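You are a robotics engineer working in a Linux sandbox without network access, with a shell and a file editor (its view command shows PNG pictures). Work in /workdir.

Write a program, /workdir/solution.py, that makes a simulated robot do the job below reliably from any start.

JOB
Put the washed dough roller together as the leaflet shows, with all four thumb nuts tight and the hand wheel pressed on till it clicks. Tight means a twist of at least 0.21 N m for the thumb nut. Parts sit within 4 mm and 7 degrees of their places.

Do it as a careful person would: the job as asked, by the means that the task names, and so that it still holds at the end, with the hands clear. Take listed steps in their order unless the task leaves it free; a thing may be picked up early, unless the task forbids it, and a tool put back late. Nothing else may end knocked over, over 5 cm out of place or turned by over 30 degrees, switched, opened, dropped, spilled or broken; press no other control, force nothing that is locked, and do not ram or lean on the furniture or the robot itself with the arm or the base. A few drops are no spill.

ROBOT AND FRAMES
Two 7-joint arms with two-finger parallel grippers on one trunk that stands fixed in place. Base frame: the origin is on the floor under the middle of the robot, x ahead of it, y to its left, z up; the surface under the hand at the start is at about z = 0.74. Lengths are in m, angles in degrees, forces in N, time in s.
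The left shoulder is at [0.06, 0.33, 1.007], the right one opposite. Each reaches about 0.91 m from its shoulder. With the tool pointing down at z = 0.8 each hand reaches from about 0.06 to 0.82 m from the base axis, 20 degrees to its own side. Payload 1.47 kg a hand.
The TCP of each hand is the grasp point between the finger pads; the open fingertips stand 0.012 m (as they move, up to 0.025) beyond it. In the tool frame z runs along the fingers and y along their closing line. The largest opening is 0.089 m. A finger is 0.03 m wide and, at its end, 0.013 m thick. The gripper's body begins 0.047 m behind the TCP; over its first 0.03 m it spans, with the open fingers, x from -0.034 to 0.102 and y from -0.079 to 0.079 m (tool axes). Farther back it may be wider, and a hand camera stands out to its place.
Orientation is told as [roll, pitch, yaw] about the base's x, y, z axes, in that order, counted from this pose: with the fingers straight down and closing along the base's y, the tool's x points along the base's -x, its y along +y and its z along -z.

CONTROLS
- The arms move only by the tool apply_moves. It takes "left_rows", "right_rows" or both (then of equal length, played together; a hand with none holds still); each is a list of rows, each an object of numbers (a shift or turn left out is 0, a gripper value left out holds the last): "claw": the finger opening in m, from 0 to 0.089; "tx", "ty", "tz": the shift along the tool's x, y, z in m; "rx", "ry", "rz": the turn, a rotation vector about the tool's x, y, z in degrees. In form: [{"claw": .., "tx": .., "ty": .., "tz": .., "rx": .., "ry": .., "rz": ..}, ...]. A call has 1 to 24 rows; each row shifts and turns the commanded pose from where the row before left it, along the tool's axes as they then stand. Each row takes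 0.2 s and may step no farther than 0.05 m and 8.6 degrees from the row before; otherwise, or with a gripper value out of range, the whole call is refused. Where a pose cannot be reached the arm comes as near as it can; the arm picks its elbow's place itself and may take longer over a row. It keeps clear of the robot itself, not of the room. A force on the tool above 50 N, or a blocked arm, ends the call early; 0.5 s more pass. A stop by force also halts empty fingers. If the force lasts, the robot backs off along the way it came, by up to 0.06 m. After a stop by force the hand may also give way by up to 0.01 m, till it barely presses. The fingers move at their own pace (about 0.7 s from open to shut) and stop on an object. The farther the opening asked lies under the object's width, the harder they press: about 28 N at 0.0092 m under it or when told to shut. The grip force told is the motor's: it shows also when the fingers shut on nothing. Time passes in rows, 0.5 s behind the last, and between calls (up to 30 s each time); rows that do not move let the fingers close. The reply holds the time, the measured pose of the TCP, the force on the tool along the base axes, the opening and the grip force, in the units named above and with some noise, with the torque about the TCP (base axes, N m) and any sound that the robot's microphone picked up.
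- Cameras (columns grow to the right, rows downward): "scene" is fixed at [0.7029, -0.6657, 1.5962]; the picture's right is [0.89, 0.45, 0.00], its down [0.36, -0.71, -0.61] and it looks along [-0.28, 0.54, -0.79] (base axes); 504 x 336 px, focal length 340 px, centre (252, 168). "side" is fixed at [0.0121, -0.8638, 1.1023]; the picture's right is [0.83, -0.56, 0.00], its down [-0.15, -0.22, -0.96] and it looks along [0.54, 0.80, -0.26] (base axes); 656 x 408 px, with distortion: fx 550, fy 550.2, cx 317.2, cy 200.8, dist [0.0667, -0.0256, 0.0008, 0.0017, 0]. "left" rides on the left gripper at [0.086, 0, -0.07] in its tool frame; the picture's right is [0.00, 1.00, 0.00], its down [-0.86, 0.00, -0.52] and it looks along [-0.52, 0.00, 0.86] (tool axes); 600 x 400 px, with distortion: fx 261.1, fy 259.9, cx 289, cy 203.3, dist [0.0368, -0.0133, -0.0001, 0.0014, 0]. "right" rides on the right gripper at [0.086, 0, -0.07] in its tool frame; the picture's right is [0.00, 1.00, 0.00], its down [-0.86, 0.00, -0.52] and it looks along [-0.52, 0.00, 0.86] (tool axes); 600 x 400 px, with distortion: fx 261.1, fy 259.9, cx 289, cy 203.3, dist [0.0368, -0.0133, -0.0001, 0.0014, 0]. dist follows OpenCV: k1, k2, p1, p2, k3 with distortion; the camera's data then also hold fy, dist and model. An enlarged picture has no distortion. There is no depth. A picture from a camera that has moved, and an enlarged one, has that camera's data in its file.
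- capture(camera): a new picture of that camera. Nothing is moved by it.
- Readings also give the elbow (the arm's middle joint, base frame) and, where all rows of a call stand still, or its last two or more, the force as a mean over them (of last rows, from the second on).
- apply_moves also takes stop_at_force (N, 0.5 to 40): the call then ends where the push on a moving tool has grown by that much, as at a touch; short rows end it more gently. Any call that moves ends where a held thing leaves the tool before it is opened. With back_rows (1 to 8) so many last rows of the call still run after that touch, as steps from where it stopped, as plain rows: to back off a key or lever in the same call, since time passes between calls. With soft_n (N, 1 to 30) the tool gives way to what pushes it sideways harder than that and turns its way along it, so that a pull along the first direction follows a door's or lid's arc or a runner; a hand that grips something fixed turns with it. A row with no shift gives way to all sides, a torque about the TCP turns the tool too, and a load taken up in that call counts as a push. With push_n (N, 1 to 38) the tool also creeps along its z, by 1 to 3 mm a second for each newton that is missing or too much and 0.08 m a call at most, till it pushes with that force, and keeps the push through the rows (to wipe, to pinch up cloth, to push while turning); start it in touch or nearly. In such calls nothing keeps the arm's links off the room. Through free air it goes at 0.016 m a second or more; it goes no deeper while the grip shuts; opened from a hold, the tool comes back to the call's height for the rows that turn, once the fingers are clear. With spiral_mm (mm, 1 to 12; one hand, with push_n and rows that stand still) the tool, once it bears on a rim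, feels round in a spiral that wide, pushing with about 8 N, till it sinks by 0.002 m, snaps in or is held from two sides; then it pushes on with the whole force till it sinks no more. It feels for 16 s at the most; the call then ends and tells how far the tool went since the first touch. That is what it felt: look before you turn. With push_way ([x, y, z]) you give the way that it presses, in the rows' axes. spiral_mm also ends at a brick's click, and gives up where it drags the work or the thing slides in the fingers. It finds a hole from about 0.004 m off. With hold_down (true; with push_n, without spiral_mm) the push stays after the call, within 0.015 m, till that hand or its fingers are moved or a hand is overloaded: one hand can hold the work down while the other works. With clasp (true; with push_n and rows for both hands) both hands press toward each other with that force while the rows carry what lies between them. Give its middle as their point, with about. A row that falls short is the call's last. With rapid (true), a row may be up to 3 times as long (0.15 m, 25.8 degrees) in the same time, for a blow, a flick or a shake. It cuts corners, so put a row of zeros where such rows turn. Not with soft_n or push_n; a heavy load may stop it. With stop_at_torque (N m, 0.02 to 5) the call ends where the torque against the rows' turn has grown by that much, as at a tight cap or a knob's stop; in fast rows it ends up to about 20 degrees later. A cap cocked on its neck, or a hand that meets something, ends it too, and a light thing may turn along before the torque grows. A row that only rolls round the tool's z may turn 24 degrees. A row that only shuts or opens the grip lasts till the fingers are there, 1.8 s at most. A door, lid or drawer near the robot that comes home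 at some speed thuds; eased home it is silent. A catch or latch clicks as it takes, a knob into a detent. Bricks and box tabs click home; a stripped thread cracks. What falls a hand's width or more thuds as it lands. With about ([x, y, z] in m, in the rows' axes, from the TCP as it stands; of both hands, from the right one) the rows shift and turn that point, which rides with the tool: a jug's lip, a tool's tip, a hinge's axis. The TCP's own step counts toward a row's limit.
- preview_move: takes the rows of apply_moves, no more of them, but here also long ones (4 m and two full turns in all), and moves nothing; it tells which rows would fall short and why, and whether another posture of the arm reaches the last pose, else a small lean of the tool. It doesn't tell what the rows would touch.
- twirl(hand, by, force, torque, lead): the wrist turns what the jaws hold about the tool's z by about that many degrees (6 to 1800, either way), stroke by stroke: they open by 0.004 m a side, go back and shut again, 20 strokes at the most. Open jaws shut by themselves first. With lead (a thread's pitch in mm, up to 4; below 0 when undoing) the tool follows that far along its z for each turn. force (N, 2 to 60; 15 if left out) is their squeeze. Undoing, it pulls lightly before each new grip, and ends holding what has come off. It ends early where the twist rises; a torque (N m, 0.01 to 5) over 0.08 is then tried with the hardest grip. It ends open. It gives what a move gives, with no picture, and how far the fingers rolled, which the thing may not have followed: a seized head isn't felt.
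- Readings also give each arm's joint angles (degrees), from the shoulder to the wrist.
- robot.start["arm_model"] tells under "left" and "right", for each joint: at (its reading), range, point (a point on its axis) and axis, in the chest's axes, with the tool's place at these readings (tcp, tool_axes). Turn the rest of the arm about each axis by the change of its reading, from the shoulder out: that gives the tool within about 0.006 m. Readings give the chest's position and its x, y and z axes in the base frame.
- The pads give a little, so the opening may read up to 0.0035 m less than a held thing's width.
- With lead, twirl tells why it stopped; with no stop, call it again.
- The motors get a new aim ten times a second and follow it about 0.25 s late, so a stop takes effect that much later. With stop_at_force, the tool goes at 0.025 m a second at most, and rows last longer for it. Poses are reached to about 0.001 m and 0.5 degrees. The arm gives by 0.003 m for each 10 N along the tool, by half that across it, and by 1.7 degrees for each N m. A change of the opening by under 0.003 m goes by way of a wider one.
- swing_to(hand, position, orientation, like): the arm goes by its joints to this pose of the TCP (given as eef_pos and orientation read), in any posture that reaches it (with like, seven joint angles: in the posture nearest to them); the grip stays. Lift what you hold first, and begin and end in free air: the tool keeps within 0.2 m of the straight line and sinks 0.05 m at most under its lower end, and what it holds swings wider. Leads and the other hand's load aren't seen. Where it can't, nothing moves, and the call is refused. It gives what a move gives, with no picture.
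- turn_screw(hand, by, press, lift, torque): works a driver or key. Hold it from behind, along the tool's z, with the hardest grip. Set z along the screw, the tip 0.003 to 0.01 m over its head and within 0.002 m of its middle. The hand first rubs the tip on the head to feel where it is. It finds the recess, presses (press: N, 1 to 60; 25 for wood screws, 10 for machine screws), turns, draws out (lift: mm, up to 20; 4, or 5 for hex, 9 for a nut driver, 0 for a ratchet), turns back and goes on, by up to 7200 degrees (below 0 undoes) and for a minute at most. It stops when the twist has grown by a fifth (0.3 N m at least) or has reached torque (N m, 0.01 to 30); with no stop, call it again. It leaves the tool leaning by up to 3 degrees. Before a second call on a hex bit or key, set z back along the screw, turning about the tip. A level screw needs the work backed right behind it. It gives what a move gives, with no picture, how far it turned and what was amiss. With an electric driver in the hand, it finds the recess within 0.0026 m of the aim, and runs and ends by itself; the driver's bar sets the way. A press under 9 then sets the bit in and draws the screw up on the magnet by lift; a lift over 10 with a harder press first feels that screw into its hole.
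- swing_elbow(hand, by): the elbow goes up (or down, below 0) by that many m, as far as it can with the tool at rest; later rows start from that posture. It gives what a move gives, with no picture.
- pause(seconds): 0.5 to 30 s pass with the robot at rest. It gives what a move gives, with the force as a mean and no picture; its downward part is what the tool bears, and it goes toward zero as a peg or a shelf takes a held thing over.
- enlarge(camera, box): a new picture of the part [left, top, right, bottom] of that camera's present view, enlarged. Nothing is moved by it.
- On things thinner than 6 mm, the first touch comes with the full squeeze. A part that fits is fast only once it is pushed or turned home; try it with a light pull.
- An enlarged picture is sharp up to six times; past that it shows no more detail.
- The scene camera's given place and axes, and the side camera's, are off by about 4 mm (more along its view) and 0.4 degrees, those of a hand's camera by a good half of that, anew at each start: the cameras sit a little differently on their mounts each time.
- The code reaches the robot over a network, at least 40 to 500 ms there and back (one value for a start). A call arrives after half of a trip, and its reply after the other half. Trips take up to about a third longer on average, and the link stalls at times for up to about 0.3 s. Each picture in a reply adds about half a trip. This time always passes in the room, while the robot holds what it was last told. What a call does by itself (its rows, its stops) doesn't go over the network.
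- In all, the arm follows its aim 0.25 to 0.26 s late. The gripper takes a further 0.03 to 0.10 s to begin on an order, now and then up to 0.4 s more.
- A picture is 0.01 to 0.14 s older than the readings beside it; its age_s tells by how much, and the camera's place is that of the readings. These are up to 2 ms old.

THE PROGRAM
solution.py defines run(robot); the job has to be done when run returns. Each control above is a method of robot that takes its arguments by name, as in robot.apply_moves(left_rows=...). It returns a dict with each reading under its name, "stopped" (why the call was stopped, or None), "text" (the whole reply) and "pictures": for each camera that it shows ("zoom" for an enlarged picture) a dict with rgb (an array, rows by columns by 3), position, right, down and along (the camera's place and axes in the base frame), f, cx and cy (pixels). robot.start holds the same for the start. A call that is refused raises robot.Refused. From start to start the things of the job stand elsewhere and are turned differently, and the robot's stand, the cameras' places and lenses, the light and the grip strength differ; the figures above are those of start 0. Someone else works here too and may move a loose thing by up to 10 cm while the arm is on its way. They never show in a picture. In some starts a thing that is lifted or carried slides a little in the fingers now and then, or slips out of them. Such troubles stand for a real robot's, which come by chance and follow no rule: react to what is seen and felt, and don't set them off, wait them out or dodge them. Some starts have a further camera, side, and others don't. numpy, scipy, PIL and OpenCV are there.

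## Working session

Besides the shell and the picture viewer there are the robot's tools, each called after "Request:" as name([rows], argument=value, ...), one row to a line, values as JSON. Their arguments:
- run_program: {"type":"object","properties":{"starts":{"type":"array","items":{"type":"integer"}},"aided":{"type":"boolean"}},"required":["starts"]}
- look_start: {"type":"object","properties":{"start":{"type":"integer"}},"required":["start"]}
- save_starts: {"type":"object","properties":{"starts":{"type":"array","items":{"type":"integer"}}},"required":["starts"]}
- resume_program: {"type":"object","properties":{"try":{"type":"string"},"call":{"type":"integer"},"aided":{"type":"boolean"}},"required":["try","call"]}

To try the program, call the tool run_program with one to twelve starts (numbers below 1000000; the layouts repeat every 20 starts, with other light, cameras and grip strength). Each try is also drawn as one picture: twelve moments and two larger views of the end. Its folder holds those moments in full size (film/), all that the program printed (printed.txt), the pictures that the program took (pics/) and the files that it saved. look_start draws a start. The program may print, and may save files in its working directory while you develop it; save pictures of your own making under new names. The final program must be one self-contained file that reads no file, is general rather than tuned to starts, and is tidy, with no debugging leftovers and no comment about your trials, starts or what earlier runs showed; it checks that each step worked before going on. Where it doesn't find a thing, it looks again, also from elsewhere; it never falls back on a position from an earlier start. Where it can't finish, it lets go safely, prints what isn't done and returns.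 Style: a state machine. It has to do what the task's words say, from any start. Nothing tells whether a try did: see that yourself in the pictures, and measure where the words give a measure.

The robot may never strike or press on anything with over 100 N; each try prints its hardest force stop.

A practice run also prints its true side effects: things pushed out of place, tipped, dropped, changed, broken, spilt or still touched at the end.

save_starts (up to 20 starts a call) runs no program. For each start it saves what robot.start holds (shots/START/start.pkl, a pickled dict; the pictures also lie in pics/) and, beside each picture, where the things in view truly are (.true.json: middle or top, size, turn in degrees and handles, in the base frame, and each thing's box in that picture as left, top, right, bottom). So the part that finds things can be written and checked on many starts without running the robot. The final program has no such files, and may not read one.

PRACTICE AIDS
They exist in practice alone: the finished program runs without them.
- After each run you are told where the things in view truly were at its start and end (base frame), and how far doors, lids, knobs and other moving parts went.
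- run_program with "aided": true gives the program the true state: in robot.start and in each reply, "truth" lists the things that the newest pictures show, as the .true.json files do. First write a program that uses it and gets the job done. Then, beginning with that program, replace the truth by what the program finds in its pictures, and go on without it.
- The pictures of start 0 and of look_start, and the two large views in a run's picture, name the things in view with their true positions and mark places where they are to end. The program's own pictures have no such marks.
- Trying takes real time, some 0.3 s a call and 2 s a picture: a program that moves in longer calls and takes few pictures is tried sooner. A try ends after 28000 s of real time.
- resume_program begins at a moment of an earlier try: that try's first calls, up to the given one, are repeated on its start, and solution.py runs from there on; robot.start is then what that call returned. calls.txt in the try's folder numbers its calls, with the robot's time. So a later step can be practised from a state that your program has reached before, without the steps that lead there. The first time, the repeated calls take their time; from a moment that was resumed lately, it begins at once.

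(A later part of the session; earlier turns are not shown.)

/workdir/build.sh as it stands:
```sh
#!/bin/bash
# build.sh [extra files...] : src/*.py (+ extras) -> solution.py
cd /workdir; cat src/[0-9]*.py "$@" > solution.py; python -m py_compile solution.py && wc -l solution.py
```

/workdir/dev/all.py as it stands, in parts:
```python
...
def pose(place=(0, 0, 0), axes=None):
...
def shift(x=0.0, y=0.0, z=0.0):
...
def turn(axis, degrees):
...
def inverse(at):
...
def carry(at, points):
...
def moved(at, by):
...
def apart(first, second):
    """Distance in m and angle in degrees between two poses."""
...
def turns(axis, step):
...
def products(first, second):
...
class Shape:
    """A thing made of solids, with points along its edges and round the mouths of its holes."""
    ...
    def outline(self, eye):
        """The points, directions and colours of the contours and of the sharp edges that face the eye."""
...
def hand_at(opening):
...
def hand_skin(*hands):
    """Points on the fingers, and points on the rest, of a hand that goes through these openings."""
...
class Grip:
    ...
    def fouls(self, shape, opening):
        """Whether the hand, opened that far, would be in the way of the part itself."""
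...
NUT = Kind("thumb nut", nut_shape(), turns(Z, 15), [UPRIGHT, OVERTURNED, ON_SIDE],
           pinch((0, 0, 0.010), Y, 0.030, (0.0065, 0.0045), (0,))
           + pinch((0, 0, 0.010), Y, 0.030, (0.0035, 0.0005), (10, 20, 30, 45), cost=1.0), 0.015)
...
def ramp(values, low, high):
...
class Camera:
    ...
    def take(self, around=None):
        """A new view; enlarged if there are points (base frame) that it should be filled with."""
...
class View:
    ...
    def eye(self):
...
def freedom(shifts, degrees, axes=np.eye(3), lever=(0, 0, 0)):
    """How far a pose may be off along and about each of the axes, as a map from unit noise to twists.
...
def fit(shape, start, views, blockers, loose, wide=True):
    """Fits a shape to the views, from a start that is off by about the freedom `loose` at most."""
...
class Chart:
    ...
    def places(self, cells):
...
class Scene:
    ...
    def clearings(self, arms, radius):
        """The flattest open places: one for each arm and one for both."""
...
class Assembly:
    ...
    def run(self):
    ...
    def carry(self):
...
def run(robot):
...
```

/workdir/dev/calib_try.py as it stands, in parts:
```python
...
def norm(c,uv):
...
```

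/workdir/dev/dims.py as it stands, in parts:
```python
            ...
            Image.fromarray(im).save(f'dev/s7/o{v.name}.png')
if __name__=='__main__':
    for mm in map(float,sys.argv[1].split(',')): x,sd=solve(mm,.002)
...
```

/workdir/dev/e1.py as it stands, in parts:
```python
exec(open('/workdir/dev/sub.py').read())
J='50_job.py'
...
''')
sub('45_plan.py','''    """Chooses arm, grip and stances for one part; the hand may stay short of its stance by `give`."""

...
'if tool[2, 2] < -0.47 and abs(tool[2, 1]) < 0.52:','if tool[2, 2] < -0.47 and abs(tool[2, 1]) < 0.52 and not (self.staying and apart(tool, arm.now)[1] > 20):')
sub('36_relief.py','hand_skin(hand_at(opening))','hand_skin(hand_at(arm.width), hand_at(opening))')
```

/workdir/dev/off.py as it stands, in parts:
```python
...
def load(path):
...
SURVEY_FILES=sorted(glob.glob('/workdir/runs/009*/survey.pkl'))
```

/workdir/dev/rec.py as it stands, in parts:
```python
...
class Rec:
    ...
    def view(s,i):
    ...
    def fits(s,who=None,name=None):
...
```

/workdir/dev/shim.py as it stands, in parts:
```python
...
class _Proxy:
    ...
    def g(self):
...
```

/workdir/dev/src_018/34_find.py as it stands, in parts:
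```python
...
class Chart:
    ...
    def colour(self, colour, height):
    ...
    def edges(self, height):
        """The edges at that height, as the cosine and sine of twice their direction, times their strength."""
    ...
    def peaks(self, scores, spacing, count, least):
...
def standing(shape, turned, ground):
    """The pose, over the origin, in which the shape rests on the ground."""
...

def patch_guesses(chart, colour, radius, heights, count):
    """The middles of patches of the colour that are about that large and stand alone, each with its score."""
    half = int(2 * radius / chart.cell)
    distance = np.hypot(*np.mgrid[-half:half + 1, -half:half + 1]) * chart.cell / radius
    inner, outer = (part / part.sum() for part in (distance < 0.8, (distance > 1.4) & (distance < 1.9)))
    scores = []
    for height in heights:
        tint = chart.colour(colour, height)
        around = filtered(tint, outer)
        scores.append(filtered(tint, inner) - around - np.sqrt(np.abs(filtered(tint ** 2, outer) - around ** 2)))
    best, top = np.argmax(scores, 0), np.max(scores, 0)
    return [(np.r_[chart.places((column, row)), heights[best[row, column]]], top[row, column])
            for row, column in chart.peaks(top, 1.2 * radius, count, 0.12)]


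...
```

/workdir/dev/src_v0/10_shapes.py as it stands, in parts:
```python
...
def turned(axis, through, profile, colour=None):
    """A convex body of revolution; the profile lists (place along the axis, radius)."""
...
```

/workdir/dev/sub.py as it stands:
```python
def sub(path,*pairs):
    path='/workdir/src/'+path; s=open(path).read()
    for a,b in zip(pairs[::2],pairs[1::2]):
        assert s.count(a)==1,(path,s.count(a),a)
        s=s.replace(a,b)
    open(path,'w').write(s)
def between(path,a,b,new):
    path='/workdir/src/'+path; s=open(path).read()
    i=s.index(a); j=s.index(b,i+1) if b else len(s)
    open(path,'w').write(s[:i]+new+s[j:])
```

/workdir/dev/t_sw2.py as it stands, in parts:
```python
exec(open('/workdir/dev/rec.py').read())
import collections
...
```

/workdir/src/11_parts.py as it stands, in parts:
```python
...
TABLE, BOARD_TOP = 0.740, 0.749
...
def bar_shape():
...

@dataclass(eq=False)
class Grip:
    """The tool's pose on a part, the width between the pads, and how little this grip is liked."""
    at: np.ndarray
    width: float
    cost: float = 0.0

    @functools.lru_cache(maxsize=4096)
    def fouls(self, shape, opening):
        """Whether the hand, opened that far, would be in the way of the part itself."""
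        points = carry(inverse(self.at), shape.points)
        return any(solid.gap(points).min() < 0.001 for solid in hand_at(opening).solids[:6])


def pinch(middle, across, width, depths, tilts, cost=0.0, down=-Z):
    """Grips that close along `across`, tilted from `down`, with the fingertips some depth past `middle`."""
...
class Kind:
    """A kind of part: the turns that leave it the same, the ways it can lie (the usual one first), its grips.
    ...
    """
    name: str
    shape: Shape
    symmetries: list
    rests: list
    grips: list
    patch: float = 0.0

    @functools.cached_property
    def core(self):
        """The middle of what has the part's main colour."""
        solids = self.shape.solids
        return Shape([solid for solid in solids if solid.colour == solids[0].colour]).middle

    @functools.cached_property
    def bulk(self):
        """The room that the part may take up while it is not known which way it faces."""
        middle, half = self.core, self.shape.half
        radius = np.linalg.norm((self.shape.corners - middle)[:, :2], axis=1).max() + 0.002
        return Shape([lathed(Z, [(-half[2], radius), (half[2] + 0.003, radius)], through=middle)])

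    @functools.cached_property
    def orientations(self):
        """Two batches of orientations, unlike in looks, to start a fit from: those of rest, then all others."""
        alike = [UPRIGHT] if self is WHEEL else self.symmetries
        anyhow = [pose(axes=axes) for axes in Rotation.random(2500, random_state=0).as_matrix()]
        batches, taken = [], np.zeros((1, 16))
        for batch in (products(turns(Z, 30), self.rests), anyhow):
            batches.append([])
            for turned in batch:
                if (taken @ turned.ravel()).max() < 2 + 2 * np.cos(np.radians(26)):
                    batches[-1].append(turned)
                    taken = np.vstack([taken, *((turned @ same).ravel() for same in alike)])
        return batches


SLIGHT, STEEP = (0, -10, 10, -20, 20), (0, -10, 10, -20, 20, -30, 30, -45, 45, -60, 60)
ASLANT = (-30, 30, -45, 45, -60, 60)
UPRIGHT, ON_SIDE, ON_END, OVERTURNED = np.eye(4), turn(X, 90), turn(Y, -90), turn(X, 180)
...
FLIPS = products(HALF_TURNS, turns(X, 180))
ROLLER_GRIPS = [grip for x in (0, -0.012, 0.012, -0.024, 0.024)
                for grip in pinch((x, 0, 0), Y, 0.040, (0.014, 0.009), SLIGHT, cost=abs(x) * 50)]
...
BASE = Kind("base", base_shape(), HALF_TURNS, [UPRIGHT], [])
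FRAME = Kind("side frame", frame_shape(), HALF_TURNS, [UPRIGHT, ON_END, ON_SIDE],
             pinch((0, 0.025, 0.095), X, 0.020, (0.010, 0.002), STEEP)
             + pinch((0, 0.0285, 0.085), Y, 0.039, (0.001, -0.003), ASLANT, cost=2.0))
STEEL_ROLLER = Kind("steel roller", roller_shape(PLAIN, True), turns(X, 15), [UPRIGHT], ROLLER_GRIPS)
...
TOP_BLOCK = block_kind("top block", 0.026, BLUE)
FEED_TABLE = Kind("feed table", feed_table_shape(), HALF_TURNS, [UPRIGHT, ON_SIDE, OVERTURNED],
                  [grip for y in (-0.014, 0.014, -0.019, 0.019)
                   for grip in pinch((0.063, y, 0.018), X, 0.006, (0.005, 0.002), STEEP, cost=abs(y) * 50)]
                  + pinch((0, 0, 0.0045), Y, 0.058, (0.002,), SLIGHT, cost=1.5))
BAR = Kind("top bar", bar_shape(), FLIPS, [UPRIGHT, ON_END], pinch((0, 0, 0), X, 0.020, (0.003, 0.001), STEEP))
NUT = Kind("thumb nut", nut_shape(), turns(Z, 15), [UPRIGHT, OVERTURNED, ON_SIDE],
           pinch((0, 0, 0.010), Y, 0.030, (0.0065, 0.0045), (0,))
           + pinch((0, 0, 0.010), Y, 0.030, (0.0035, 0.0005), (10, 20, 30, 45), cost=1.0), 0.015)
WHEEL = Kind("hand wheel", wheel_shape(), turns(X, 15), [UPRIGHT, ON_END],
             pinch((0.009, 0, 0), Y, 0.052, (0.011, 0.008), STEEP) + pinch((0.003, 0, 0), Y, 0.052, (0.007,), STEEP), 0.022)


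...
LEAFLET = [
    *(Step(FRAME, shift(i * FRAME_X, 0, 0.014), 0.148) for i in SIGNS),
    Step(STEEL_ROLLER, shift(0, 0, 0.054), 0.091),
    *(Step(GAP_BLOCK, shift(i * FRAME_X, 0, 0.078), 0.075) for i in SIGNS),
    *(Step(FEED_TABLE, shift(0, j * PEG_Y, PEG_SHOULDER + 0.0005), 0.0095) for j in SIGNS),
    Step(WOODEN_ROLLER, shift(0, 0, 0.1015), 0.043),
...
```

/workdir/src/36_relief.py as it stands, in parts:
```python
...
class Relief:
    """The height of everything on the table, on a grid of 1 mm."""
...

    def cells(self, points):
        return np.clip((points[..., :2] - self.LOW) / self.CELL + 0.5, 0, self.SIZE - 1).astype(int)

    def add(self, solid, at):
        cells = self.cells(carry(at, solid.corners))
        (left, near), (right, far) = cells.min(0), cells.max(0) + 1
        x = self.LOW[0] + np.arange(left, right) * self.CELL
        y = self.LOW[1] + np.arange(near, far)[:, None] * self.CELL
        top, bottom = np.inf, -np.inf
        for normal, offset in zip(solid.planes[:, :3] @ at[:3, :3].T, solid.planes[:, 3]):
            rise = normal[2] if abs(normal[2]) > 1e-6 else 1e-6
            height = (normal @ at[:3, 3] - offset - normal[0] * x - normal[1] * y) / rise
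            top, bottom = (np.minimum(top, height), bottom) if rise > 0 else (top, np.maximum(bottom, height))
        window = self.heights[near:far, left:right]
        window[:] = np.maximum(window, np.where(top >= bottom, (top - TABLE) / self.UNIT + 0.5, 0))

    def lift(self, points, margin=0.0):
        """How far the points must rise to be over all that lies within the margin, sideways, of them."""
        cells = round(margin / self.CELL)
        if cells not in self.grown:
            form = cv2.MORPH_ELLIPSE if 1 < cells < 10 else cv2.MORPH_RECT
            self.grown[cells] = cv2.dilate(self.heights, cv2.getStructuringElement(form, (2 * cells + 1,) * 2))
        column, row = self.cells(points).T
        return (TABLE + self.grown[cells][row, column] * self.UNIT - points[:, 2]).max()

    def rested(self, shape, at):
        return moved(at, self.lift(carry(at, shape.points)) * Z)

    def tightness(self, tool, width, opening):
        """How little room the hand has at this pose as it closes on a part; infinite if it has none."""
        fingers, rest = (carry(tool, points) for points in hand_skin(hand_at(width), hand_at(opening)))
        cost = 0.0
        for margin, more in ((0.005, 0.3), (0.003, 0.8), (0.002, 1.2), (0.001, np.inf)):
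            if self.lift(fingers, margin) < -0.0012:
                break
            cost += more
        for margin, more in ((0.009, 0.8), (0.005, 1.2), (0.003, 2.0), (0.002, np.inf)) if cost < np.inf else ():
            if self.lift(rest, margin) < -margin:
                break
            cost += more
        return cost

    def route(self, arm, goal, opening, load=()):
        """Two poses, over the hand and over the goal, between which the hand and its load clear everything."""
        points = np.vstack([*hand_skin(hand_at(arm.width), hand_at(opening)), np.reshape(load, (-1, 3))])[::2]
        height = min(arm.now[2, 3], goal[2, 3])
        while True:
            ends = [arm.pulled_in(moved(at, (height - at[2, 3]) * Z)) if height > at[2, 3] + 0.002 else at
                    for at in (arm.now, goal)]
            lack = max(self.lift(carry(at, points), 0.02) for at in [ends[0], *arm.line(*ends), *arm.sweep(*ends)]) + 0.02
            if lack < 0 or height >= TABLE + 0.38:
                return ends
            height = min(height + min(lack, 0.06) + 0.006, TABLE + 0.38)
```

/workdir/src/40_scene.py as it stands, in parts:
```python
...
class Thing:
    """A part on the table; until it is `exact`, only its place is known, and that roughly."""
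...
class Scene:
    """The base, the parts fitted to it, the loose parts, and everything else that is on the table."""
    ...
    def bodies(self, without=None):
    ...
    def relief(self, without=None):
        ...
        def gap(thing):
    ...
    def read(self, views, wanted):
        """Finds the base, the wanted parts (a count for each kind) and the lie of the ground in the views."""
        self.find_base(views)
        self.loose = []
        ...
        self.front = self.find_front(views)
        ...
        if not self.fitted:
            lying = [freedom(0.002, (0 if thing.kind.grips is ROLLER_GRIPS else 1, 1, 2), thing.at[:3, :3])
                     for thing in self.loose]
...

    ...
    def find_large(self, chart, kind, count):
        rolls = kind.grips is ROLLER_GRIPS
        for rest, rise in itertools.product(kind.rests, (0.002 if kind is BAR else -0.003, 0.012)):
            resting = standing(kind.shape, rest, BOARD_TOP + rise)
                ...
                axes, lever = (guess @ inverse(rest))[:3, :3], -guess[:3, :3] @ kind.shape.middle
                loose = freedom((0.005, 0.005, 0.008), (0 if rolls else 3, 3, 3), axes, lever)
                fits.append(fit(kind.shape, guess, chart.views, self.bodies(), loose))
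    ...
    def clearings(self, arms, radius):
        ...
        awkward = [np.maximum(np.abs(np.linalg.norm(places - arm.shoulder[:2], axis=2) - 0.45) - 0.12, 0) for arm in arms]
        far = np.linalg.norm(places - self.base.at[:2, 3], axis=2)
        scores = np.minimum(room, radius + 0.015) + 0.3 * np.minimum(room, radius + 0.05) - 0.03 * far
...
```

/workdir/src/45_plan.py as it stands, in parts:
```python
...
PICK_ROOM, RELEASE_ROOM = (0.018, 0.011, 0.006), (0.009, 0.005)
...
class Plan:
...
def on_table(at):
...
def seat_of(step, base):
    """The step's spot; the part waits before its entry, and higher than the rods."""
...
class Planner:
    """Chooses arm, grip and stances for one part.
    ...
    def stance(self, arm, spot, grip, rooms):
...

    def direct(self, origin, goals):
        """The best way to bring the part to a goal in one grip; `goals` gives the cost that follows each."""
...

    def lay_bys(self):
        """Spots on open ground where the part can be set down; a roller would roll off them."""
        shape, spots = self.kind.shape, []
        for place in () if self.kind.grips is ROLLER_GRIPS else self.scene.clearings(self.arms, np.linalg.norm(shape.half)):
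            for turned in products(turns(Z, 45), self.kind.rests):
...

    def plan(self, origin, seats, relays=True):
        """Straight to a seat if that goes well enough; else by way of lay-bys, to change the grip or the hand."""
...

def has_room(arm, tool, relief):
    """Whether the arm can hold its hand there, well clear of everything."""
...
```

```bash
cd /workdir && cp -r src dev/src_022
python3 - <<'EOF'
exec(open('/workdir/dev/sub.py').read())
sub('11_parts.py',
'''    """The tool's pose on a part, the width between the pads, and how little this grip is liked."""
    at: np.ndarray
    width: float
    cost: float = 0.0
''','''    """The tool's pose on a part, the width between the pads, and how little this grip is liked.

    A grip that costs ROUGH or more serves to move the part on the table, but not to fit it.
    """
    at: np.ndarray
    width: float
    cost: float = 0.0
''',
'''@dataclass(eq=False)
class Grip:''','''ROUGH = 6.0


@dataclass(eq=False)
class Grip:''',
'''    @functools.cached_property
    def orientations(self):''','''    @functools.cached_property
    def spare_grips(self):
        """Grips for a tight spot: on any edge of the faces that the usual grips hold, and from any side."""
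        points, grips = self.shape.points, []
        faces = {(np.abs(grip.at[:3, 1]).argmax(), grip.width): grip.at[:3, 3] for grip in self.grips}
        for (axis, width), between in faces.items():
            across, spots = np.eye(3)[axis], []
            for point in points[np.abs(points[:, axis] - between[axis] - width / 2) < 0.0008] - across * width / 2:
                copies = np.array([carry(same, point) for same in self.symmetries])
                if all(np.linalg.norm(copies - spot, axis=1).min() > 0.3 * self.shape.half.max() for spot in spots):
                    spots.append(point)
            for spot, aside in itertools.product(spots, (0, -0.008, 0.008)):
                cost = 30 * np.linalg.norm(spot - self.core) + 60 * abs(aside) + (0 if self.rolls else ROUGH)
                grips += [Grip(grip.at @ shift(aside), width, cost)
                          for grip in pinch(spot, across, width, (0.007,), range(0, 360, 15), down=np.roll(across, 1))]
        return grips

    @property
    def rolls(self):
        return self.grips is ROLLER_GRIPS

    @functools.cached_property
    def orientations(self):''',
'''ASLANT, cost=2.0))''','''ASLANT, ROUGH))''',
'''[UPRIGHT, ON_SIDE, OVERTURNED],
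''','''[UPRIGHT, ON_SIDE, OVERTURNED, ON_END],
''',
'''                  + pinch((0, 0, 0.0045), Y, 0.058, (0.002,), SLIGHT, cost=1.5))
BAR = Kind("top bar", bar_shape(), FLIPS, [UPRIGHT, ON_END], pinch((0, 0, 0), X, 0.020, (0.003, 0.001), STEEP))''',
'''                  + pinch((0, 0, 0.0045), Y, 0.058, (0.002,), SLIGHT, cost=1.5)
                  + pinch((0.055, 0, 0.0105), Y, 0.058, (0.0,), (45, 135), ROUGH))
BAR = Kind("top bar", bar_shape(), FLIPS, [UPRIGHT, ON_END, ON_SIDE],
           pinch((0, 0, 0), X, 0.020, (0.003, 0.001), STEEP) + pinch((0, 0.025, 0.005), X, 0.020, (-0.004,), (-45,), ROUGH)
           + pinch((0.003, 0.025, 0), Z, 0.010, (0.0,), (45,), ROUGH, -X))''')
sub('36_relief.py',
'''    def tightness(self''','''    def way_out(self, shape, at):
        """The shortest level shift that brings a part out from under all that hangs over it."""
        points = carry(at, shape.points)
        shifts = [distance * turned[:3, 0] for distance in np.arange(0, 0.1, 0.008) for turned in turns(Z, 30)]
        return next((by for by in shifts if self.lift(points + by) < 0.012), 0 * Z)

    def tightness(self''')
between('45_plan.py','    def direct(self','    def lay_bys','''    def direct(self, origin, goals, grips=None):
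        """The best way to bring the part to a goal in one grip; `goals` gives the cost that follows each."""
        best, least = Plan(), min(goals.values(), default=np.inf)
        for grip, arm in itertools.product(sorted(grips or self.kind.grips, key=lambda grip: grip.cost), self.arms):
            if grip.cost + least >= best.cost:
                break
            pick = self.stance(arm, origin, grip, PICK_ROOM)
            for goal, onward in goals.items():
                cost = grip.cost + pick.cost + onward
                if cost < best.cost and not (goal.step and grip.cost >= ROUGH):
                    cost += self.stance(arm, goal, grip, RELEASE_ROOM).cost
                    best = Plan(cost, arm, grip, pick, goal) if cost < best.cost else best
        return best

''')
between('45_plan.py','    def plan(self','def has_room','''    def plan(self, origin, goals, relays=True):
        """Straight to a goal if that goes well enough; else by way of lay-bys, to change the grip or the hand."""
        goals, spots = dict.fromkeys(goals, 0.0), []
        best = self.direct(origin, goals)
        for bearable in (9, 18) if relays else ():
            if best.cost > bearable:
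                spots = spots or self.lay_bys()
                goals = {**goals, **{spot: 3 + self.direct(spot, goals).cost for spot in spots}}
                best = self.direct(origin, goals)
        return best if best.arm else self.direct(origin, goals, self.kind.spare_grips)


''')
sub('45_plan.py','self.kind.grips is ROLLER_GRIPS','self.kind.rolls')
sub('40_scene.py','0 if thing.kind.grips is ROLLER_GRIPS else 1','0 if thing.kind.rolls else 1','        rolls = kind.grips is ROLLER_GRIPS\n','','0 if rolls else 3','0 if kind.rolls else 3')
EOF
cat > dev/t_mc.py <<'EOF'
"""Monte-Carlo of the planner: t_mc.py mode n [kinds]; mode: open (every rest, open table) | near (against the base) | on (on the assembly)"""
exec(open('/workdir/dev/rec.py').read())
def scene_of(run,k=0):
    r=Rec(run); g=[e for e in r.events if e[0]=='ground'][k]; s=Scene()
    s.ground.heights[:]=cv2.imdecode(np.frombuffer(g[1],np.uint8),-1).view(np.int16); s.front=g[2]
    f=[f for f in r.fits('measure') if f.kind is BASE][0]; s.base=Thing(BASE,f.start); return s
ARMS=list(load(SURVEY_FILES[0])[0].values())
def describe(p): return 'NONE' if not p.arm else f"{p.cost:.0f}{'s' if p.grip.cost>=ROUGH else ''}{'' if p.goal.step else 'R'}"
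if __name__=='__main__':
    mode,n=sys.argv[1],int(sys.argv[2]); rng=np.random.default_rng(1)
    scenes=[scene_of(r) for r in ('022_start48','022_start32','022_start33','022_start34','022_start35','022_start36')]
    for kind in dict.fromkeys(st.kind for st in LEAFLET):
        if sys.argv[3:] and kind.name not in sys.argv[3:]: continue
        out=[]; t0=time.time(); i=[st.kind for st in LEAFLET].index(kind); cnt=sum(st.kind is kind for st in LEAFLET)
        rests=kind.rests+([turn(Y,62)] if kind is WHEEL else [])
        for k in range(n):
            s=scenes[k%6]; j=i+rng.integers(cnt); s.fitted=LEAFLET[:j]; s.loose=[]; rel=s.relief()
            rest=rests[k%len(rests)] if mode=='open' else rests[0] if rng.random()<.4 and kind is not FRAME else rests[1 if kind is FRAME else rng.integers(min(len(rests),3))]
            low=Relief([(Shape([BASE.shape.solids[0]]),s.base.at)],s.ground)
            for _ in range(5000):
                T=turn(Z,rng.uniform(0,360))@rest; c=s.base.at[:3,3]+np.r_[rng.uniform(-.3,.3,2),0]
                at=moved(T,c-carry(T,kind.shape.middle)); at=(rel if mode=='on' else s.ground).rested(kind.shape,at); P=carry(at,kind.shape.points)
                if P[:,0].min()<s.front or s.ground.lift(P*(1,1,0)+(0,0,TABLE))>.012: continue
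                if mode=='open' and rel.lift(P,.03)<.012 and P[:,0].max()<.75: break
                if mode=='on' and P[:,2].min()>TABLE+.011 and (np.abs(carry(inverse(s.base.at),c)[:2])<(.1,.07)).all(): break
                if mode=='near' and low.lift(P)<.001 and np.min(BASE.shape.solids[0].gap(carry(inverse(s.base.at),P*(1,1,0)+(0,0,TABLE+.006))))<.015 and all(min(so.gap(carry(inverse(a),P)).min() for so in sh.solids)>0 for sh,a in s.bodies()): break
            part=Thing(kind,at); s.loose=[part]
            pl=Planner(ARMS,s,part); p=pl.plan(on_table(at),[seat_of(st,s.base) for st in LEAFLET[j:] if st.kind is kind])
            w=np.linalg.norm(pl.relief.way_out(kind.shape,at))
            out.append(f"{[r is rest for r in rests].index(True)}:{describe(p)}{'>%.0f'%(w*1000) if w else ''}")
        print(f"{kind.name} ({len(kind.spare_grips)}) {(time.time()-t0)/n:.0f}s",*out,flush=True)
EOF
./build.sh && time python3 dev/t_mc.py open 8
```

```text
2090 solution.py
side frame (3744) 2s 0:1 1:14sR 2:4 0:1 1:15sR 2:4 0:1 1:15sR
steel roller (720) 2s 0:2 0:3 0:3 0:2 0:3 0:2 0:2 0:3
gap block (1728) 8s 0:3 1:12R 2:11R 0:3 1:15R 2:11R 0:3 1:10R
feed table (1584) 8s 0:2 1:4 2:17sR 3:15sR 0:2 1:15sR 2:18sR 3:NONE
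wooden roller (432) 0s 0:0 0:0 0:0 0:0 0:1 0:0 0:0 0:0
top block (1872) 7s 0:2 1:10R 2:12R 0:2 1:9R 2:14R 0:2 1:10R
top bar (1008) 4s 0:0 1:25sR 2:12sR 0:0 1:NONE 2:12sR 0:0 1:25sR
thumb nut (288) 7s 0:0 1:NONE 2:14sR 0:0 1:NONE 2:14sR 0:0 1:NONE
hand wheel (288) 5s 0:2 1:3 2:7R 0:2 1:3 2:11R 0:2 1:3
real	5m49.813s
user	5m40.020s
sys	0m0.840s
```

```bash
cd /workdir && python3 - <<'EOF'
exec(open('/workdir/dev/sub.py').read())
sub('11_parts.py',
'''            for spot, aside in itertools.product(spots, (0, -0.008, 0.008)):
''','''            for spot, aside in itertools.product(spots, (0, -0.008, 0.008, -0.011, 0.011)):
                depth = 0.007 if abs(aside) < 0.01 else 0.004
''','(0.007,), range(0, 360, 15)','(depth,), range(0, 360, 15)',
'''(10, 20, 30, 45), cost=1.0), 0.015)''','''(10, 20, 30, 45), cost=1.0)
           + pinch((-0.0021, 0, 0.0126), Y, 0.030, (0,), (45,), ROUGH)
           + pinch((-0.0045, 0, 0.0155), Y, 0.030, (0,), (60,), ROUGH)
           + pinch((-0.0054, 0, 0.0002), Y, 0.030, (0,), (120,), ROUGH), 0.015)''')
sub('45_plan.py','(9, 18) if relays','(9, 24, 45) if relays')
EOF
./build.sh && (python3 dev/t_mc.py open 12 "thumb nut" "top bar" "feed table" & python3 dev/t_mc.py near 10; wait)
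```

```text
2094 solution.py
side frame (6240) 9s 1:15sR 1:20sR 1:15sR 1:14sR 1:15sR 1:14sR 1:15sR 1:15sR 1:15sR 1:15sR
steel roller (1200) 4s 0:2 0:4 0:4 0:5 0:3 0:2 0:3 0:3 0:3 0:2
feed table (2640) 17s 0:2 1:4 2:18sR 3:15sR 0:2 1:4 2:18sR 3:15sR 0:2 1:15sR 2:17sR 3:15sR
top bar (1680) 6s 0:0 1:25sR 2:13sR 0:0 1:27sR 2:14sR 0:0 1:25sR 2:13sR 0:0 1:25sR 2:12sR
gap block (2880) 17s 0:7R 0:8R 0:6 1:10R 0:8R 0:7R 0:10R 1:11R 2:18R 0:7R
feed table (2640) 8s 0:2 0:2 0:2 0:2 2:17sR 0:2 2:18sR 0:2 0:2>8 2:17sR>16
thumb nut (480) 11s 0:2 1:NONE 2:32sR 0:0 1:NONE 2:18sR 0:0 1:NONE 2:5 0:0 1:NONE 2:5
wooden roller (720) 5s 0:0>16 0:6 0:4>16 0:0 0:0 0:0>8 0:0 0:0 0:0>8 0:3>8
Still running in the background as job /tmp/bash_jobs.1000/b66e0fef47d2 (pid 7014).
```

```bash
cd /workdir && cat > dev/t_d.py <<'EOF'
__name__='x'; exec(open('/workdir/dev/t_mc.py').read())
s=Scene(); s.base=Thing(BASE,shift(.5,.1,TABLE))
for ri,rest in enumerate(NUT.rests):
    at=s.ground.rested(NUT.shape,shift(.45,-.2,TABLE)@turn(Z,90*(ri==2))@rest); part=Thing(NUT,at); s.loose=[part]; pl=Planner(ARMS,s,part)
    for g in NUT.grips[-6::2]:
        best=None
        for same in NUT.symmetries:
            tool=at@same@g.at
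            if tool[2,2]<-.47 and abs(tool[2,1])<.05:
                f,r=(carry(tool,p) for p in hand_skin(hand_at(.03),hand_at(.036)))
                best=(round(tool[2,2],2),round(1000*(f[:,2].min()-TABLE),1),round(1000*(r[:,2].min()-TABLE),1),g.fouls(NUT.shape,.036))
        print(ri,g.at[:3,2],best,[pl.stance(ARMS[1],on_table(at),h,PICK_ROOM).cost for h in NUT.grips[-6:] if np.allclose(h.at[:3,2],g.at[:3,2])])
EOF
python3 dev/t_d.py; cat /tmp/bash_jobs.1000/b66e0fef47d2/stdout | tail -4
```

```text
0 [-0.71  0.   -0.71] (np.float64(-0.71), np.float64(2.0), np.float64(4.8), False) [np.float64(3.125000267838719), np.float64(1.1250003610423647)]
0 [-0.87  0.   -0.5 ] (np.float64(-0.5), np.float64(2.5), np.float64(-26.0), False) [inf, np.float64(1.5000480106300103)]
0 [-0.87  0.    0.5 ] None [inf, inf]
1 [-0.71  0.   -0.71] None [inf, inf]
1 [-0.87  0.   -0.5 ] None [inf, inf]
1 [-0.87  0.    0.5 ] (np.float64(-0.5), np.float64(1.8), np.float64(18.4), False) [np.float64(1.5000475782408185), inf]
2 [-0.71  0.   -0.71] (np.float64(-0.71), np.float64(1.9), np.float64(32.4), False) [inf, np.float64(3.125197269120666)]
2 [-0.87  0.   -0.5 ] (np.float64(-0.87), np.float64(2.7), np.float64(39.5), False) [inf, np.float64(0.750201223865945)]
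2 [-0.87  0.    0.5 ] (np.float64(-0.87), np.float64(1.8), np.float64(35.1), False) [inf, np.float64(0.7502930548964175)]
gap block (2880) 17s 0:7R 0:8R 0:6 1:10R 0:8R 0:7R 0:10R 1:11R 2:18R 0:7R
feed table (2640) 8s 0:2 0:2 0:2 0:2 2:17sR 0:2 2:18sR 0:2 0:2>8 2:17sR>16
thumb nut (480) 11s 0:2 1:NONE 2:32sR 0:0 1:NONE 2:18sR 0:0 1:NONE 2:5 0:0 1:NONE 2:5
wooden roller (720) 5s 0:0>16 0:6 0:4>16 0:0 0:0 0:0>8 0:0 0:0 0:0>8 0:3>8
```

```bash
cd /workdir && cat > dev/t_d.py <<'EOF'
__name__='x'; exec(open('/workdir/dev/t_mc.py').read())
s=scene_of('022_start32'); s.fitted=LEAFLET[:12]
at=s.ground.rested(NUT.shape,shift(.40,-.1,TABLE)@OVERTURNED); part=Thing(NUT,at); s.loose=[part]; pl=Planner(ARMS,s,part)
spots=pl.lay_bys(); print(len(spots),s.clearings(ARMS,.02))
g=NUT.grips[-2]
print([pl.stance(a,on_table(at),h,PICK_ROOM).cost for h in NUT.grips[-2:] for a in ARMS])
for sp in spots[:12]:
    print(sp.at[:3,3],sp.at[:3,2],[float(round(pl.stance(a,sp,h,RELEASE_ROOM).cost,1)) for h in NUT.grips[-2:] for a in ARMS])
EOF
python3 dev/t_d.py; cat /tmp/bash_jobs.1000/b66e0fef47d2/stdout | tail -4
```

```text
10 [array([0.37, 0.02]), array([0.37, 0.02]), array([0.37, 0.02])]
[np.float64(1.5000050473801279), np.float64(1.5000378591375847), inf, inf]
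[0.37 0.02 0.74] [0. 0. 1.] [inf, inf, inf, inf]
[0.37 0.02 0.76] [ 0. -0. -1.] [1.5, 1.5, inf, inf]
[0.37 0.03 0.75] [ 0. -1.  0.] [inf, inf, inf, inf]
[0.36 0.03 0.75] [ 0.71 -0.71  0.  ] [inf, 0.9, 0.8, 0.9]
[0.36 0.02 0.75] [ 1. -0.  0.] [1.5, 1.4, 0.8, 0.8]
[0.36 0.01 0.75] [0.71 0.71 0.  ] [0.9, inf, 0.9, 0.8]
[0.37 0.01 0.75] [0. 1. 0.] [0.8, 1.5, 1.5, 0.8]
[0.38 0.01 0.75] [-0.71  0.71  0.  ] [inf, inf, inf, inf]
[0.38 0.02 0.75] [-1.  0.  0.] [inf, inf, inf, inf]
[0.38 0.03 0.75] [-0.71 -0.71  0.  ] [inf, inf, inf, inf]
gap block (2880) 17s 0:7R 0:8R 0:6 1:10R 0:8R 0:7R 0:10R 1:11R 2:18R 0:7R
feed table (2640) 8s 0:2 0:2 0:2 0:2 2:17sR 0:2 2:18sR 0:2 0:2>8 2:17sR>16
thumb nut (480) 11s 0:2 1:NONE 2:32sR 0:0 1:NONE 2:18sR 0:0 1:NONE 2:5 0:0 1:NONE 2:5
wooden roller (720) 5s 0:0>16 0:6 0:4>16 0:0 0:0 0:0>8 0:0 0:0 0:0>8 0:3>8
```

```bash
cd /workdir && cat >> dev/t_d.py <<'EOF'
import cProfile,pstats
seats=[seat_of(st,s.base) for st in LEAFLET[12:16]]
cProfile.run('p=pl.plan(on_table(at),seats)','/tmp/prof'); print(describe(p))
pstats.Stats('/tmp/prof').sort_stats('cumtime').print_stats(14)
print([round(pl.direct(sp,dict.fromkeys(seats,0)).cost,1) for sp in spots])
EOF
python3 dev/t_d.py | tail -26 | cut -c1-150; cat /tmp/bash_jobs.1000/b66e0fef47d2/stdout | tail -4; top -b -n1 | head -10 | tail -4
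```

```text
NONE
Mon Dec 21 15:57:00 2026    /tmp/prof

         2973598 function calls (2973588 primitive calls) in 30.355 seconds

   Ordered by: cumulative time
   List reduced from 162 to 14 due to restriction <14>

   ncalls  tottime  percall  cumtime  percall filename:lineno(function)
        1    0.000    0.000   30.360   30.360 {built-in method builtins.exec}
        1    0.000    0.000   30.359   30.359 <string>:1(<module>)
        1    0.001    0.001   30.359   30.359 /workdir/dev/all.py:1542(plan)
       35    0.042    0.001   27.979    0.799 /workdir/dev/all.py:1515(direct)
     3170    1.084    0.000   27.934    0.009 /workdir/dev/all.py:1495(stance)
    19723    0.523    0.000   21.133    0.001 /workdir/dev/all.py:1223(tightness)
    79517    5.544    0.000   16.408    0.000 /workdir/dev/all.py:1205(lift)
    79517    5.152    0.000    9.823    0.000 /workdir/dev/all.py:1189(cells)
    21728    0.203    0.000    4.200    0.000 /workdir/dev/all.py:594(strain)
    59169    0.077    0.000    4.097    0.000 /workdir/dev/all.py:1225(<genexpr>)
    40851    4.046    0.000    4.066    0.000 /workdir/dev/all.py:49(carry)
    79517    0.147    0.000    3.394    0.000 {method 'clip' of 'numpy.ndarray' objects}


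[np.float64(0.0), inf, np.float64(4.6), inf, inf, inf, inf, np.float64(4.6), np.float64(4.6), np.float64(4.6)]
feed table (2640) 8s 0:2 0:2 0:2 0:2 2:17sR 0:2 2:18sR 0:2 0:2>8 2:17sR>16
thumb nut (480) 11s 0:2 1:NONE 2:32sR 0:0 1:NONE 2:18sR 0:0 1:NONE 2:5 0:0 1:NONE 2:5
wooden roller (720) 5s 0:0>16 0:6 0:4>16 0:0 0:0 0:0>8 0:0 0:0 0:0>8 0:3>8
top block (3120) 19s 0:4 1:19sR>8 0:9R 1:15R 0:4 1:19sR 1:14sR>8 0:10R 0:2 2:NONE>16
  PID USER      PR  NI    VIRT    RES    SHR S  %CPU  %MEM     TIME+ COMMAND
 7023 agent     20   0  717300 256100  52548 R  91.7   6.3   9:52.46 python3.13
    1 root      10 -10   68476  13756   9816 S   4.8   0.3   2:46.42 process_a+
    2 root      20   0       0      0      0 S   0.0   0.0   0:00.00 kthreadd
```

```bash
cd /workdir && kill -- -$(cat /tmp/bash_jobs.1000/b66e0fef47d2/pid); tail -3 /tmp/bash_jobs.1000/b66e0fef47d2/stdout; python3 - <<'EOF'
exec(open('/workdir/dev/sub.py').read())
sub('36_relief.py',
'''    def cells(self, points):
        return np.clip((points[..., :2] - self.LOW) / self.CELL + 0.5, 0, self.SIZE - 1).astype(int)

    def add(self, solid, at):
        cells = self.cells(carry(at, solid.corners))
''','''    def add(self, solid, at):
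        cells = np.clip((carry(at, solid.corners)[:, :2] - self.LOW) / self.CELL + 0.5, 0, self.SIZE - 1).astype(int)
''',
'''        column, row = self.cells(points).T
        return (TABLE + self.grown[cells][row, column] * self.UNIT - points[:, 2]).max()
''','''        column, row = (((points[:, k] - self.LOW[k]) / self.CELL + 0.5).astype(int) for k in (0, 1))
        return TABLE + (self.grown[cells].take(row * self.SIZE[0] + column, mode="clip") * self.UNIT - points[:, 2]).max()
''')
between('36_relief.py','        cost = 0.0\n','    def route','''        if self.lift(fingers, 0.001) > -0.0012 or self.lift(rest, 0.002) > -0.002:
            return np.inf
        return (sum(cost for margin, cost in ((0.005, 0.3), (0.003, 0.8), (0.002, 1.2)) if self.lift(fingers, margin) > -0.0012)
                + sum(cost for margin, cost in ((0.009, 0.8), (0.005, 1.2), (0.003, 2.0)) if self.lift(rest, margin) > -margin))

''')
between('40_scene.py','        far = np.linalg.norm(places - self.base',None,'''        airy = ndimage.distance_transform_edt(heights < TABLE + 0.06) * stride * relief.CELL
        far = np.linalg.norm(places - self.base.at[:2, 3], axis=2)
        scores = np.minimum(room, radius + 0.015) + 0.3 * np.minimum(room, radius + 0.05) + 0.12 * np.minimum(airy, 0.2) - 0.03 * far
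        return [places.reshape(-1, 2)[np.argmax(scores - 0.4 * cost)] for cost in (sum(awkward), *awkward)]
''')
EOF
./build.sh && (timeout 560 python3 dev/t_mc.py open 9 "thumb nut" "hand wheel" "side frame" "gap block" & timeout 560 python3 dev/t_mc.py near 10 "top bar" "thumb nut" "hand wheel"; wait)
```

```text
thumb nut (480) 11s 0:2 1:NONE 2:32sR 0:0 1:NONE 2:18sR 0:0 1:NONE 2:5 0:0 1:NONE 2:5
wooden roller (720) 5s 0:0>16 0:6 0:4>16 0:0 0:0 0:0>8 0:0 0:0 0:0>8 0:3>8
top block (3120) 19s 0:4 1:19sR>8 0:9R 1:15R 0:4 1:19sR 1:14sR>8 0:10R 0:2 2:NONE>16
2086 solution.py
side frame (6240) 2s 0:1 1:14sR 2:4 0:1 1:15sR 2:4 0:1 1:15sR 2:4
top bar (1680) 5s 1:25sR 1:27sR>8 1:25sR 2:12sR 0:12sR 1:26sR 1:25sR>8 0:1 2:13sR 2:25sR
gap block (2880) 7s 0:5 1:10R 2:15R 0:3 1:10R 2:11R 0:3 1:10R 2:15R
thumb nut (480) 2s 0:0 1:17sR 2:5 0:0 1:17sR 2:18sR 0:0 1:17sR 2:5
thumb nut (480) 5s 2:5 2:16sR 0:0 0:3 0:1 1:18sR 2:NONE 0:3>8 2:NONE>8 2:17sR
hand wheel (480) 4s 0:2 1:3 2:8R 0:5 1:4 2:7R 0:2 1:4 2:7R
hand wheel (480) 10s 2:16sR>16 2:17sR>8 0:2 0:6R 2:8R 1:3>8 0:NONE>16 0:NONE 0:NONE>8 0:6R
```

```bash
cd /workdir && python3 - <<'EOF'
exec(open('/workdir/dev/sub.py').read())
between('11_parts.py','''    @functools.cached_property
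    def orientations''','SLIGHT, STEEP','''    def unlike(self, batches, degrees):
        """The batches of orientations, without those that look within so many degrees like an earlier one."""
        alike = [UPRIGHT] if self is WHEEL else self.symmetries
        kept, taken = [[] for _ in batches], np.zeros((1, 16))
        for own, batch in zip(kept, batches):
            for turned in batch:
                if (taken @ turned.ravel()).max() < 2 + 2 * np.cos(np.radians(degrees)):
                    own.append(turned)
                    taken = np.vstack([taken, *((turned @ same).ravel() for same in alike)])
        return kept

    @functools.cached_property
    def orientations(self):
        """Two batches of orientations to start a fit from: those of rest, then all others."""
        anyhow = [pose(axes=axes) for axes in Rotation.random(2500, random_state=0).as_matrix()]
        return self.unlike([products(turns(Z, 30), self.rests), anyhow], 26)

    @functools.cached_property
    def leanings(self):
        """The orientations in which the part can lean on something, with one of its axes about level."""
        tilted = products(turns(Y, 10), [UPRIGHT, ON_SIDE]) + turns(X, 10)
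        return self.unlike([products(turns(Z, 9), tilted)], 7)[0]


''')
sub('34_find.py','def patch_guesses(','''def leaning_guesses(chart, kind, relief, highest, count):
    """Poses in any of the part's leanings, up to so high, where its edges and its colour show above the relief."""
    shape, rise, bins = kind.shape, 0.006, 12
    reach = np.linalg.norm(shape.half)
    pad, levels = int(reach / chart.cell) + 2, int(highest / rise) + 1
    (columns, rows), angles = chart.size, np.arange(bins) * 2 * np.pi / bins
    floor = relief.under(chart.places(np.dstack(np.mgrid[:rows, :columns][::-1])), 0.004)
    volume = np.zeros((bins + 1, levels + int(2 * reach / rise) + 2, rows + 2 * pad, columns + 2 * pad), np.uint8)
    for level in range(volume.shape[1]):
        height = TABLE + level * rise
        met = cv2.dilate(np.float32(chart.edges(height) @ (np.cos(angles), np.sin(angles))), np.ones((2, 2)))
        layer = np.dstack([ramp(met, 0, 0.5), chart.colour(shape.solids[0].colour, height)])
        volume[:, level, pad:-pad, pad:-pad] = 100 * layer.transpose(2, 0, 1) * (floor < height - 0.003)
    inner = np.vstack([(solid.middle + solid.corners[::1 + len(solid.corners) // 5]) / 2
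                       for solid in shape.solids if solid.colour == shape.solids[0].colour])

    def mean(points, channels):
        total = np.zeros((levels, rows, columns), np.uint16)
        for (x, y, z), channel in zip(((points - TABLE * Z) / (chart.cell, chart.cell, rise)).round().astype(int), channels):
            total += volume[channel, z:z + levels, pad + y:pad + y + rows, pad + x:pad + x + columns]
        return total * np.float32(0.01 / len(points))

    top, best, starts = np.zeros((rows, columns)), np.zeros((rows, columns, 2), int), []
    for turned in kind.leanings:
        at = standing(shape, turned @ pose(-shape.middle), TABLE)
        points, tangents, _ = shape.outline(carry(inverse(at), (0, 0, TABLE + 1)))
        points, tangents = carry(at, points), tangents @ at[:3, :3].T
        chosen = np.flatnonzero((np.abs(tangents[:, 2]) < 0.75) & (points[:, 2] > TABLE + 0.004))
        chosen = chosen[::1 + len(chosen) // 45]
        directions = (np.arctan2(tangents[chosen, 1], tangents[chosen, 0]) * bins / np.pi).round().astype(int) % bins
        scores = mean(points[chosen], directions) * mean(carry(at, inner), [bins] * len(inner)) * len(points[chosen]) ** 0.1
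        better = scores.max(0) > top
        top[better], best[better, 0], best[better, 1] = scores[:, better].max(0), len(starts), scores[:, better].argmax(0)
        starts.append(at)
    return [shift(*chart.places((column, row)), best[row, column, 1] * rise) @ starts[best[row, column, 0]]
            for row, column in chart.peaks(top, 0.006, count, 0.1)]


def patch_guesses(''')
between('36_relief.py','    def lift(self','    def rested','''    def under(self, points, margin=0.0):
        """For each point, the height of the highest thing within the margin, sideways, of it."""
        cells = round(margin / self.CELL)
        if cells not in self.grown:
            form = cv2.MORPH_ELLIPSE if 1 < cells < 10 else cv2.MORPH_RECT
            self.grown[cells] = cv2.dilate(self.heights, cv2.getStructuringElement(form, (2 * cells + 1,) * 2))
        column, row = (((points[..., k] - self.LOW[k]) / self.CELL + 0.5).astype(int) for k in (0, 1))
        return TABLE + self.grown[cells].take(row * self.SIZE[0] + column, mode="clip") * self.UNIT

    def lift(self, points, margin=0.0):
        """How far the points must rise to be over all that lies within the margin of them."""
        return (self.under(points, margin) - points[:, 2]).max()

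''')
EOF
cat > dev/t_lean.py <<'EOF'
__name__='x'; exec(open('/workdir/dev/t_mc.py').read())
ims=[]
for spec in sys.argv[1:]:
    run,k,kn=spec.split(':'); kind=[q for n,q in KINDS.items() if n.startswith(kn)][0]
    r=Rec(run); e=[e for e in r.events if e[0]=='survey'][int(k)]; views=[r.view(i) for i in e[2]]
    g=[x for x in r.events if x[0]=='ground'][0]; s=Scene(); s.ground.heights[:]=cv2.imdecode(np.frombuffer(g[1],np.uint8),-1).view(np.int16); s.front=g[2]
    s.base=Thing(BASE,e[4]); s.fitted=[LEAFLET[i] for i in e[5]]
    t0=time.time(); n=len(kind.leanings); t1=time.time()
    chart=s.chart(views,.004,[],s.front); gs=leaning_guesses(chart,kind,s.relief(),.02,16); t2=time.time()
    fits=[fit(kind.shape,g,views,s.bodies(),freedom(.005,6,lever=-g[:3,:3]@kind.shape.middle)) for g in gs]
    print(spec,len(views),'views',n,'leanings %.0f %.0f %.0f s'%(t1-t0,t2-t1,time.time()-t2))
    order=np.argsort([-f.support for f in fits])
    for i in order[:6]: f=fits[i]; print('   rank',i,'sup %.2f'%f.support,f.count,(carry(f.at,kind.shape.middle)*1000).round(),'up',f.at[2,:3],'moved %.0f mm %.0f deg'%(1000*np.linalg.norm(carry(f.at,kind.shape.middle)-carry(gs[i],kind.shape.middle)),apart(f.at,gs[i])[1]))
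EOF
./build.sh; python3 dev/t_lean.py 023_start40:1:side 023_start37:2:side 023_start30:1:side & python3 dev/t_lean.py 023_start44:1:side 023_start38:3:side; wait
```

```text
2137 solution.py
023_start44:1:side 10 views 2040 leanings 0 23 2 s
   rank 14 sup 0.53 954 [ 591. -233.  802.] up [0.62 0.16 0.77] moved 7 mm 15 deg
   rank 7 sup 0.28 896 [285. 355. 789.] up [-0.43 -0.9   0.02] moved 10 mm 5 deg
   rank 11 sup 0.23 814 [284. 306. 786.] up [-0.42 -0.91  0.06] moved 12 mm 7 deg
   rank 5 sup 0.21 984 [352. 273. 805.] up [-0.25  0.97  0.01] moved 8 mm 6 deg
   rank 0 sup 0.21 905 [349. 308. 806.] up [-0.25  0.97 -0.04] moved 8 mm 7 deg
   rank 6 sup 0.21 787 [331. 272. 787.] up [-0.6  0.8 -0.1] moved 7 mm 10 deg
023_start38:3:side 9 views 2040 leanings 0 19 2 s
   rank 4 sup 0.29 554 [347. 407. 806.] up [-0.21  0.98  0.02] moved 8 mm 8 deg
   rank 2 sup 0.28 545 [346. 416. 805.] up [-0.21  0.98  0.04] moved 8 mm 8 deg
   rank 1 sup 0.28 588 [347. 399. 805.] up [-0.21  0.98  0.02] moved 10 mm 8 deg
   rank 11 sup 0.27 496 [306. 409. 795.] up [-0.62  0.78 -0.07] moved 11 mm 5 deg
   rank 3 sup 0.27 527 [345. 417. 803.] up [-0.21  0.98 -0.  ] moved 8 mm 8 deg
   rank 12 sup 0.26 588 [307. 355. 791.] up [-0.57  0.82  0.07] moved 5 mm 6 deg
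023_start40:1:side 10 views 2040 leanings 0 21 2 s
   rank 7 sup 0.33 361 [812. 186. 813.] up [ 0.05  0.85 -0.53] moved 6 mm 10 deg
   rank 5 sup 0.21 314 [844. 227. 821.] up [-0.15  0.05 -0.99] moved 8 mm 10 deg
   rank 4 sup 0.20 831 [388. 283. 811.] up [ 0.05 -1.   -0.  ] moved 8 mm 3 deg
   rank 0 sup 0.19 828 [389. 267. 814.] up [-0.38  0.92 -0.01] moved 11 mm 2 deg
   rank 2 sup 0.18 966 [383. 237. 799.] up [-0.28  0.96 -0.05] moved 4 mm 5 deg
   rank 8 sup 0.18 389 [798. 185. 816.] up [ 0.05  0.81 -0.59] moved 1 mm 7 deg
023_start37:2:side 20 views 2040 leanings 0 25 3 s
   rank 0 sup 0.22 1220 [441. 373. 812.] up [-0.03 -1.    0.04] moved 10 mm 4 deg
   rank 1 sup 0.22 1502 [437. 365. 810.] up [0.07 1.   0.06] moved 9 mm 6 deg
   rank 6 sup 0.18 953 [639. 663. 800.] up [-0.66  0.75 -0.  ] moved 10 mm 1 deg
   rank 9 sup 0.18 936 [ 684. -555.  790.] up [-0.54 -0.84 -0.09] moved 8 mm 9 deg
   rank 2 sup 0.17 1095 [382. 422. 798.] up [-0.18 -0.98  0.01] moved 5 mm 7 deg
   rank 3 sup 0.15 1066 [379. 441. 804.] up [-0.29  0.95 -0.13] moved 8 mm 8 deg
023_start30:1:side 22 views 2040 leanings 0 23 3 s
   rank 6 sup 0.17 1950 [487. 303. 792.] up [ 0.    0.99 -0.12] moved 6 mm 8 deg
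   rank 7 sup 0.15 1285 [569. 596. 796.] up [-0.68 -0.73  0.01] moved 8 mm 3 deg
   rank 2 sup 0.12 1062 [593. 591. 799.] up [-0.66 -0.75 -0.01] moved 11 mm 2 deg
   rank 1 sup 0.12 1099 [487. 599. 794.] up [-0.69 -0.72 -0.03] moved 10 mm 4 deg
   rank 3 sup 0.10 1143 [481. 589. 802.] up [-0.63 -0.77 -0.07] moved 2 mm 11 deg
   rank 0 sup 0.10 1294 [ 802. -228.  814.] up [-0.02  0.04 -1.  ] moved 8 mm 6 deg
```

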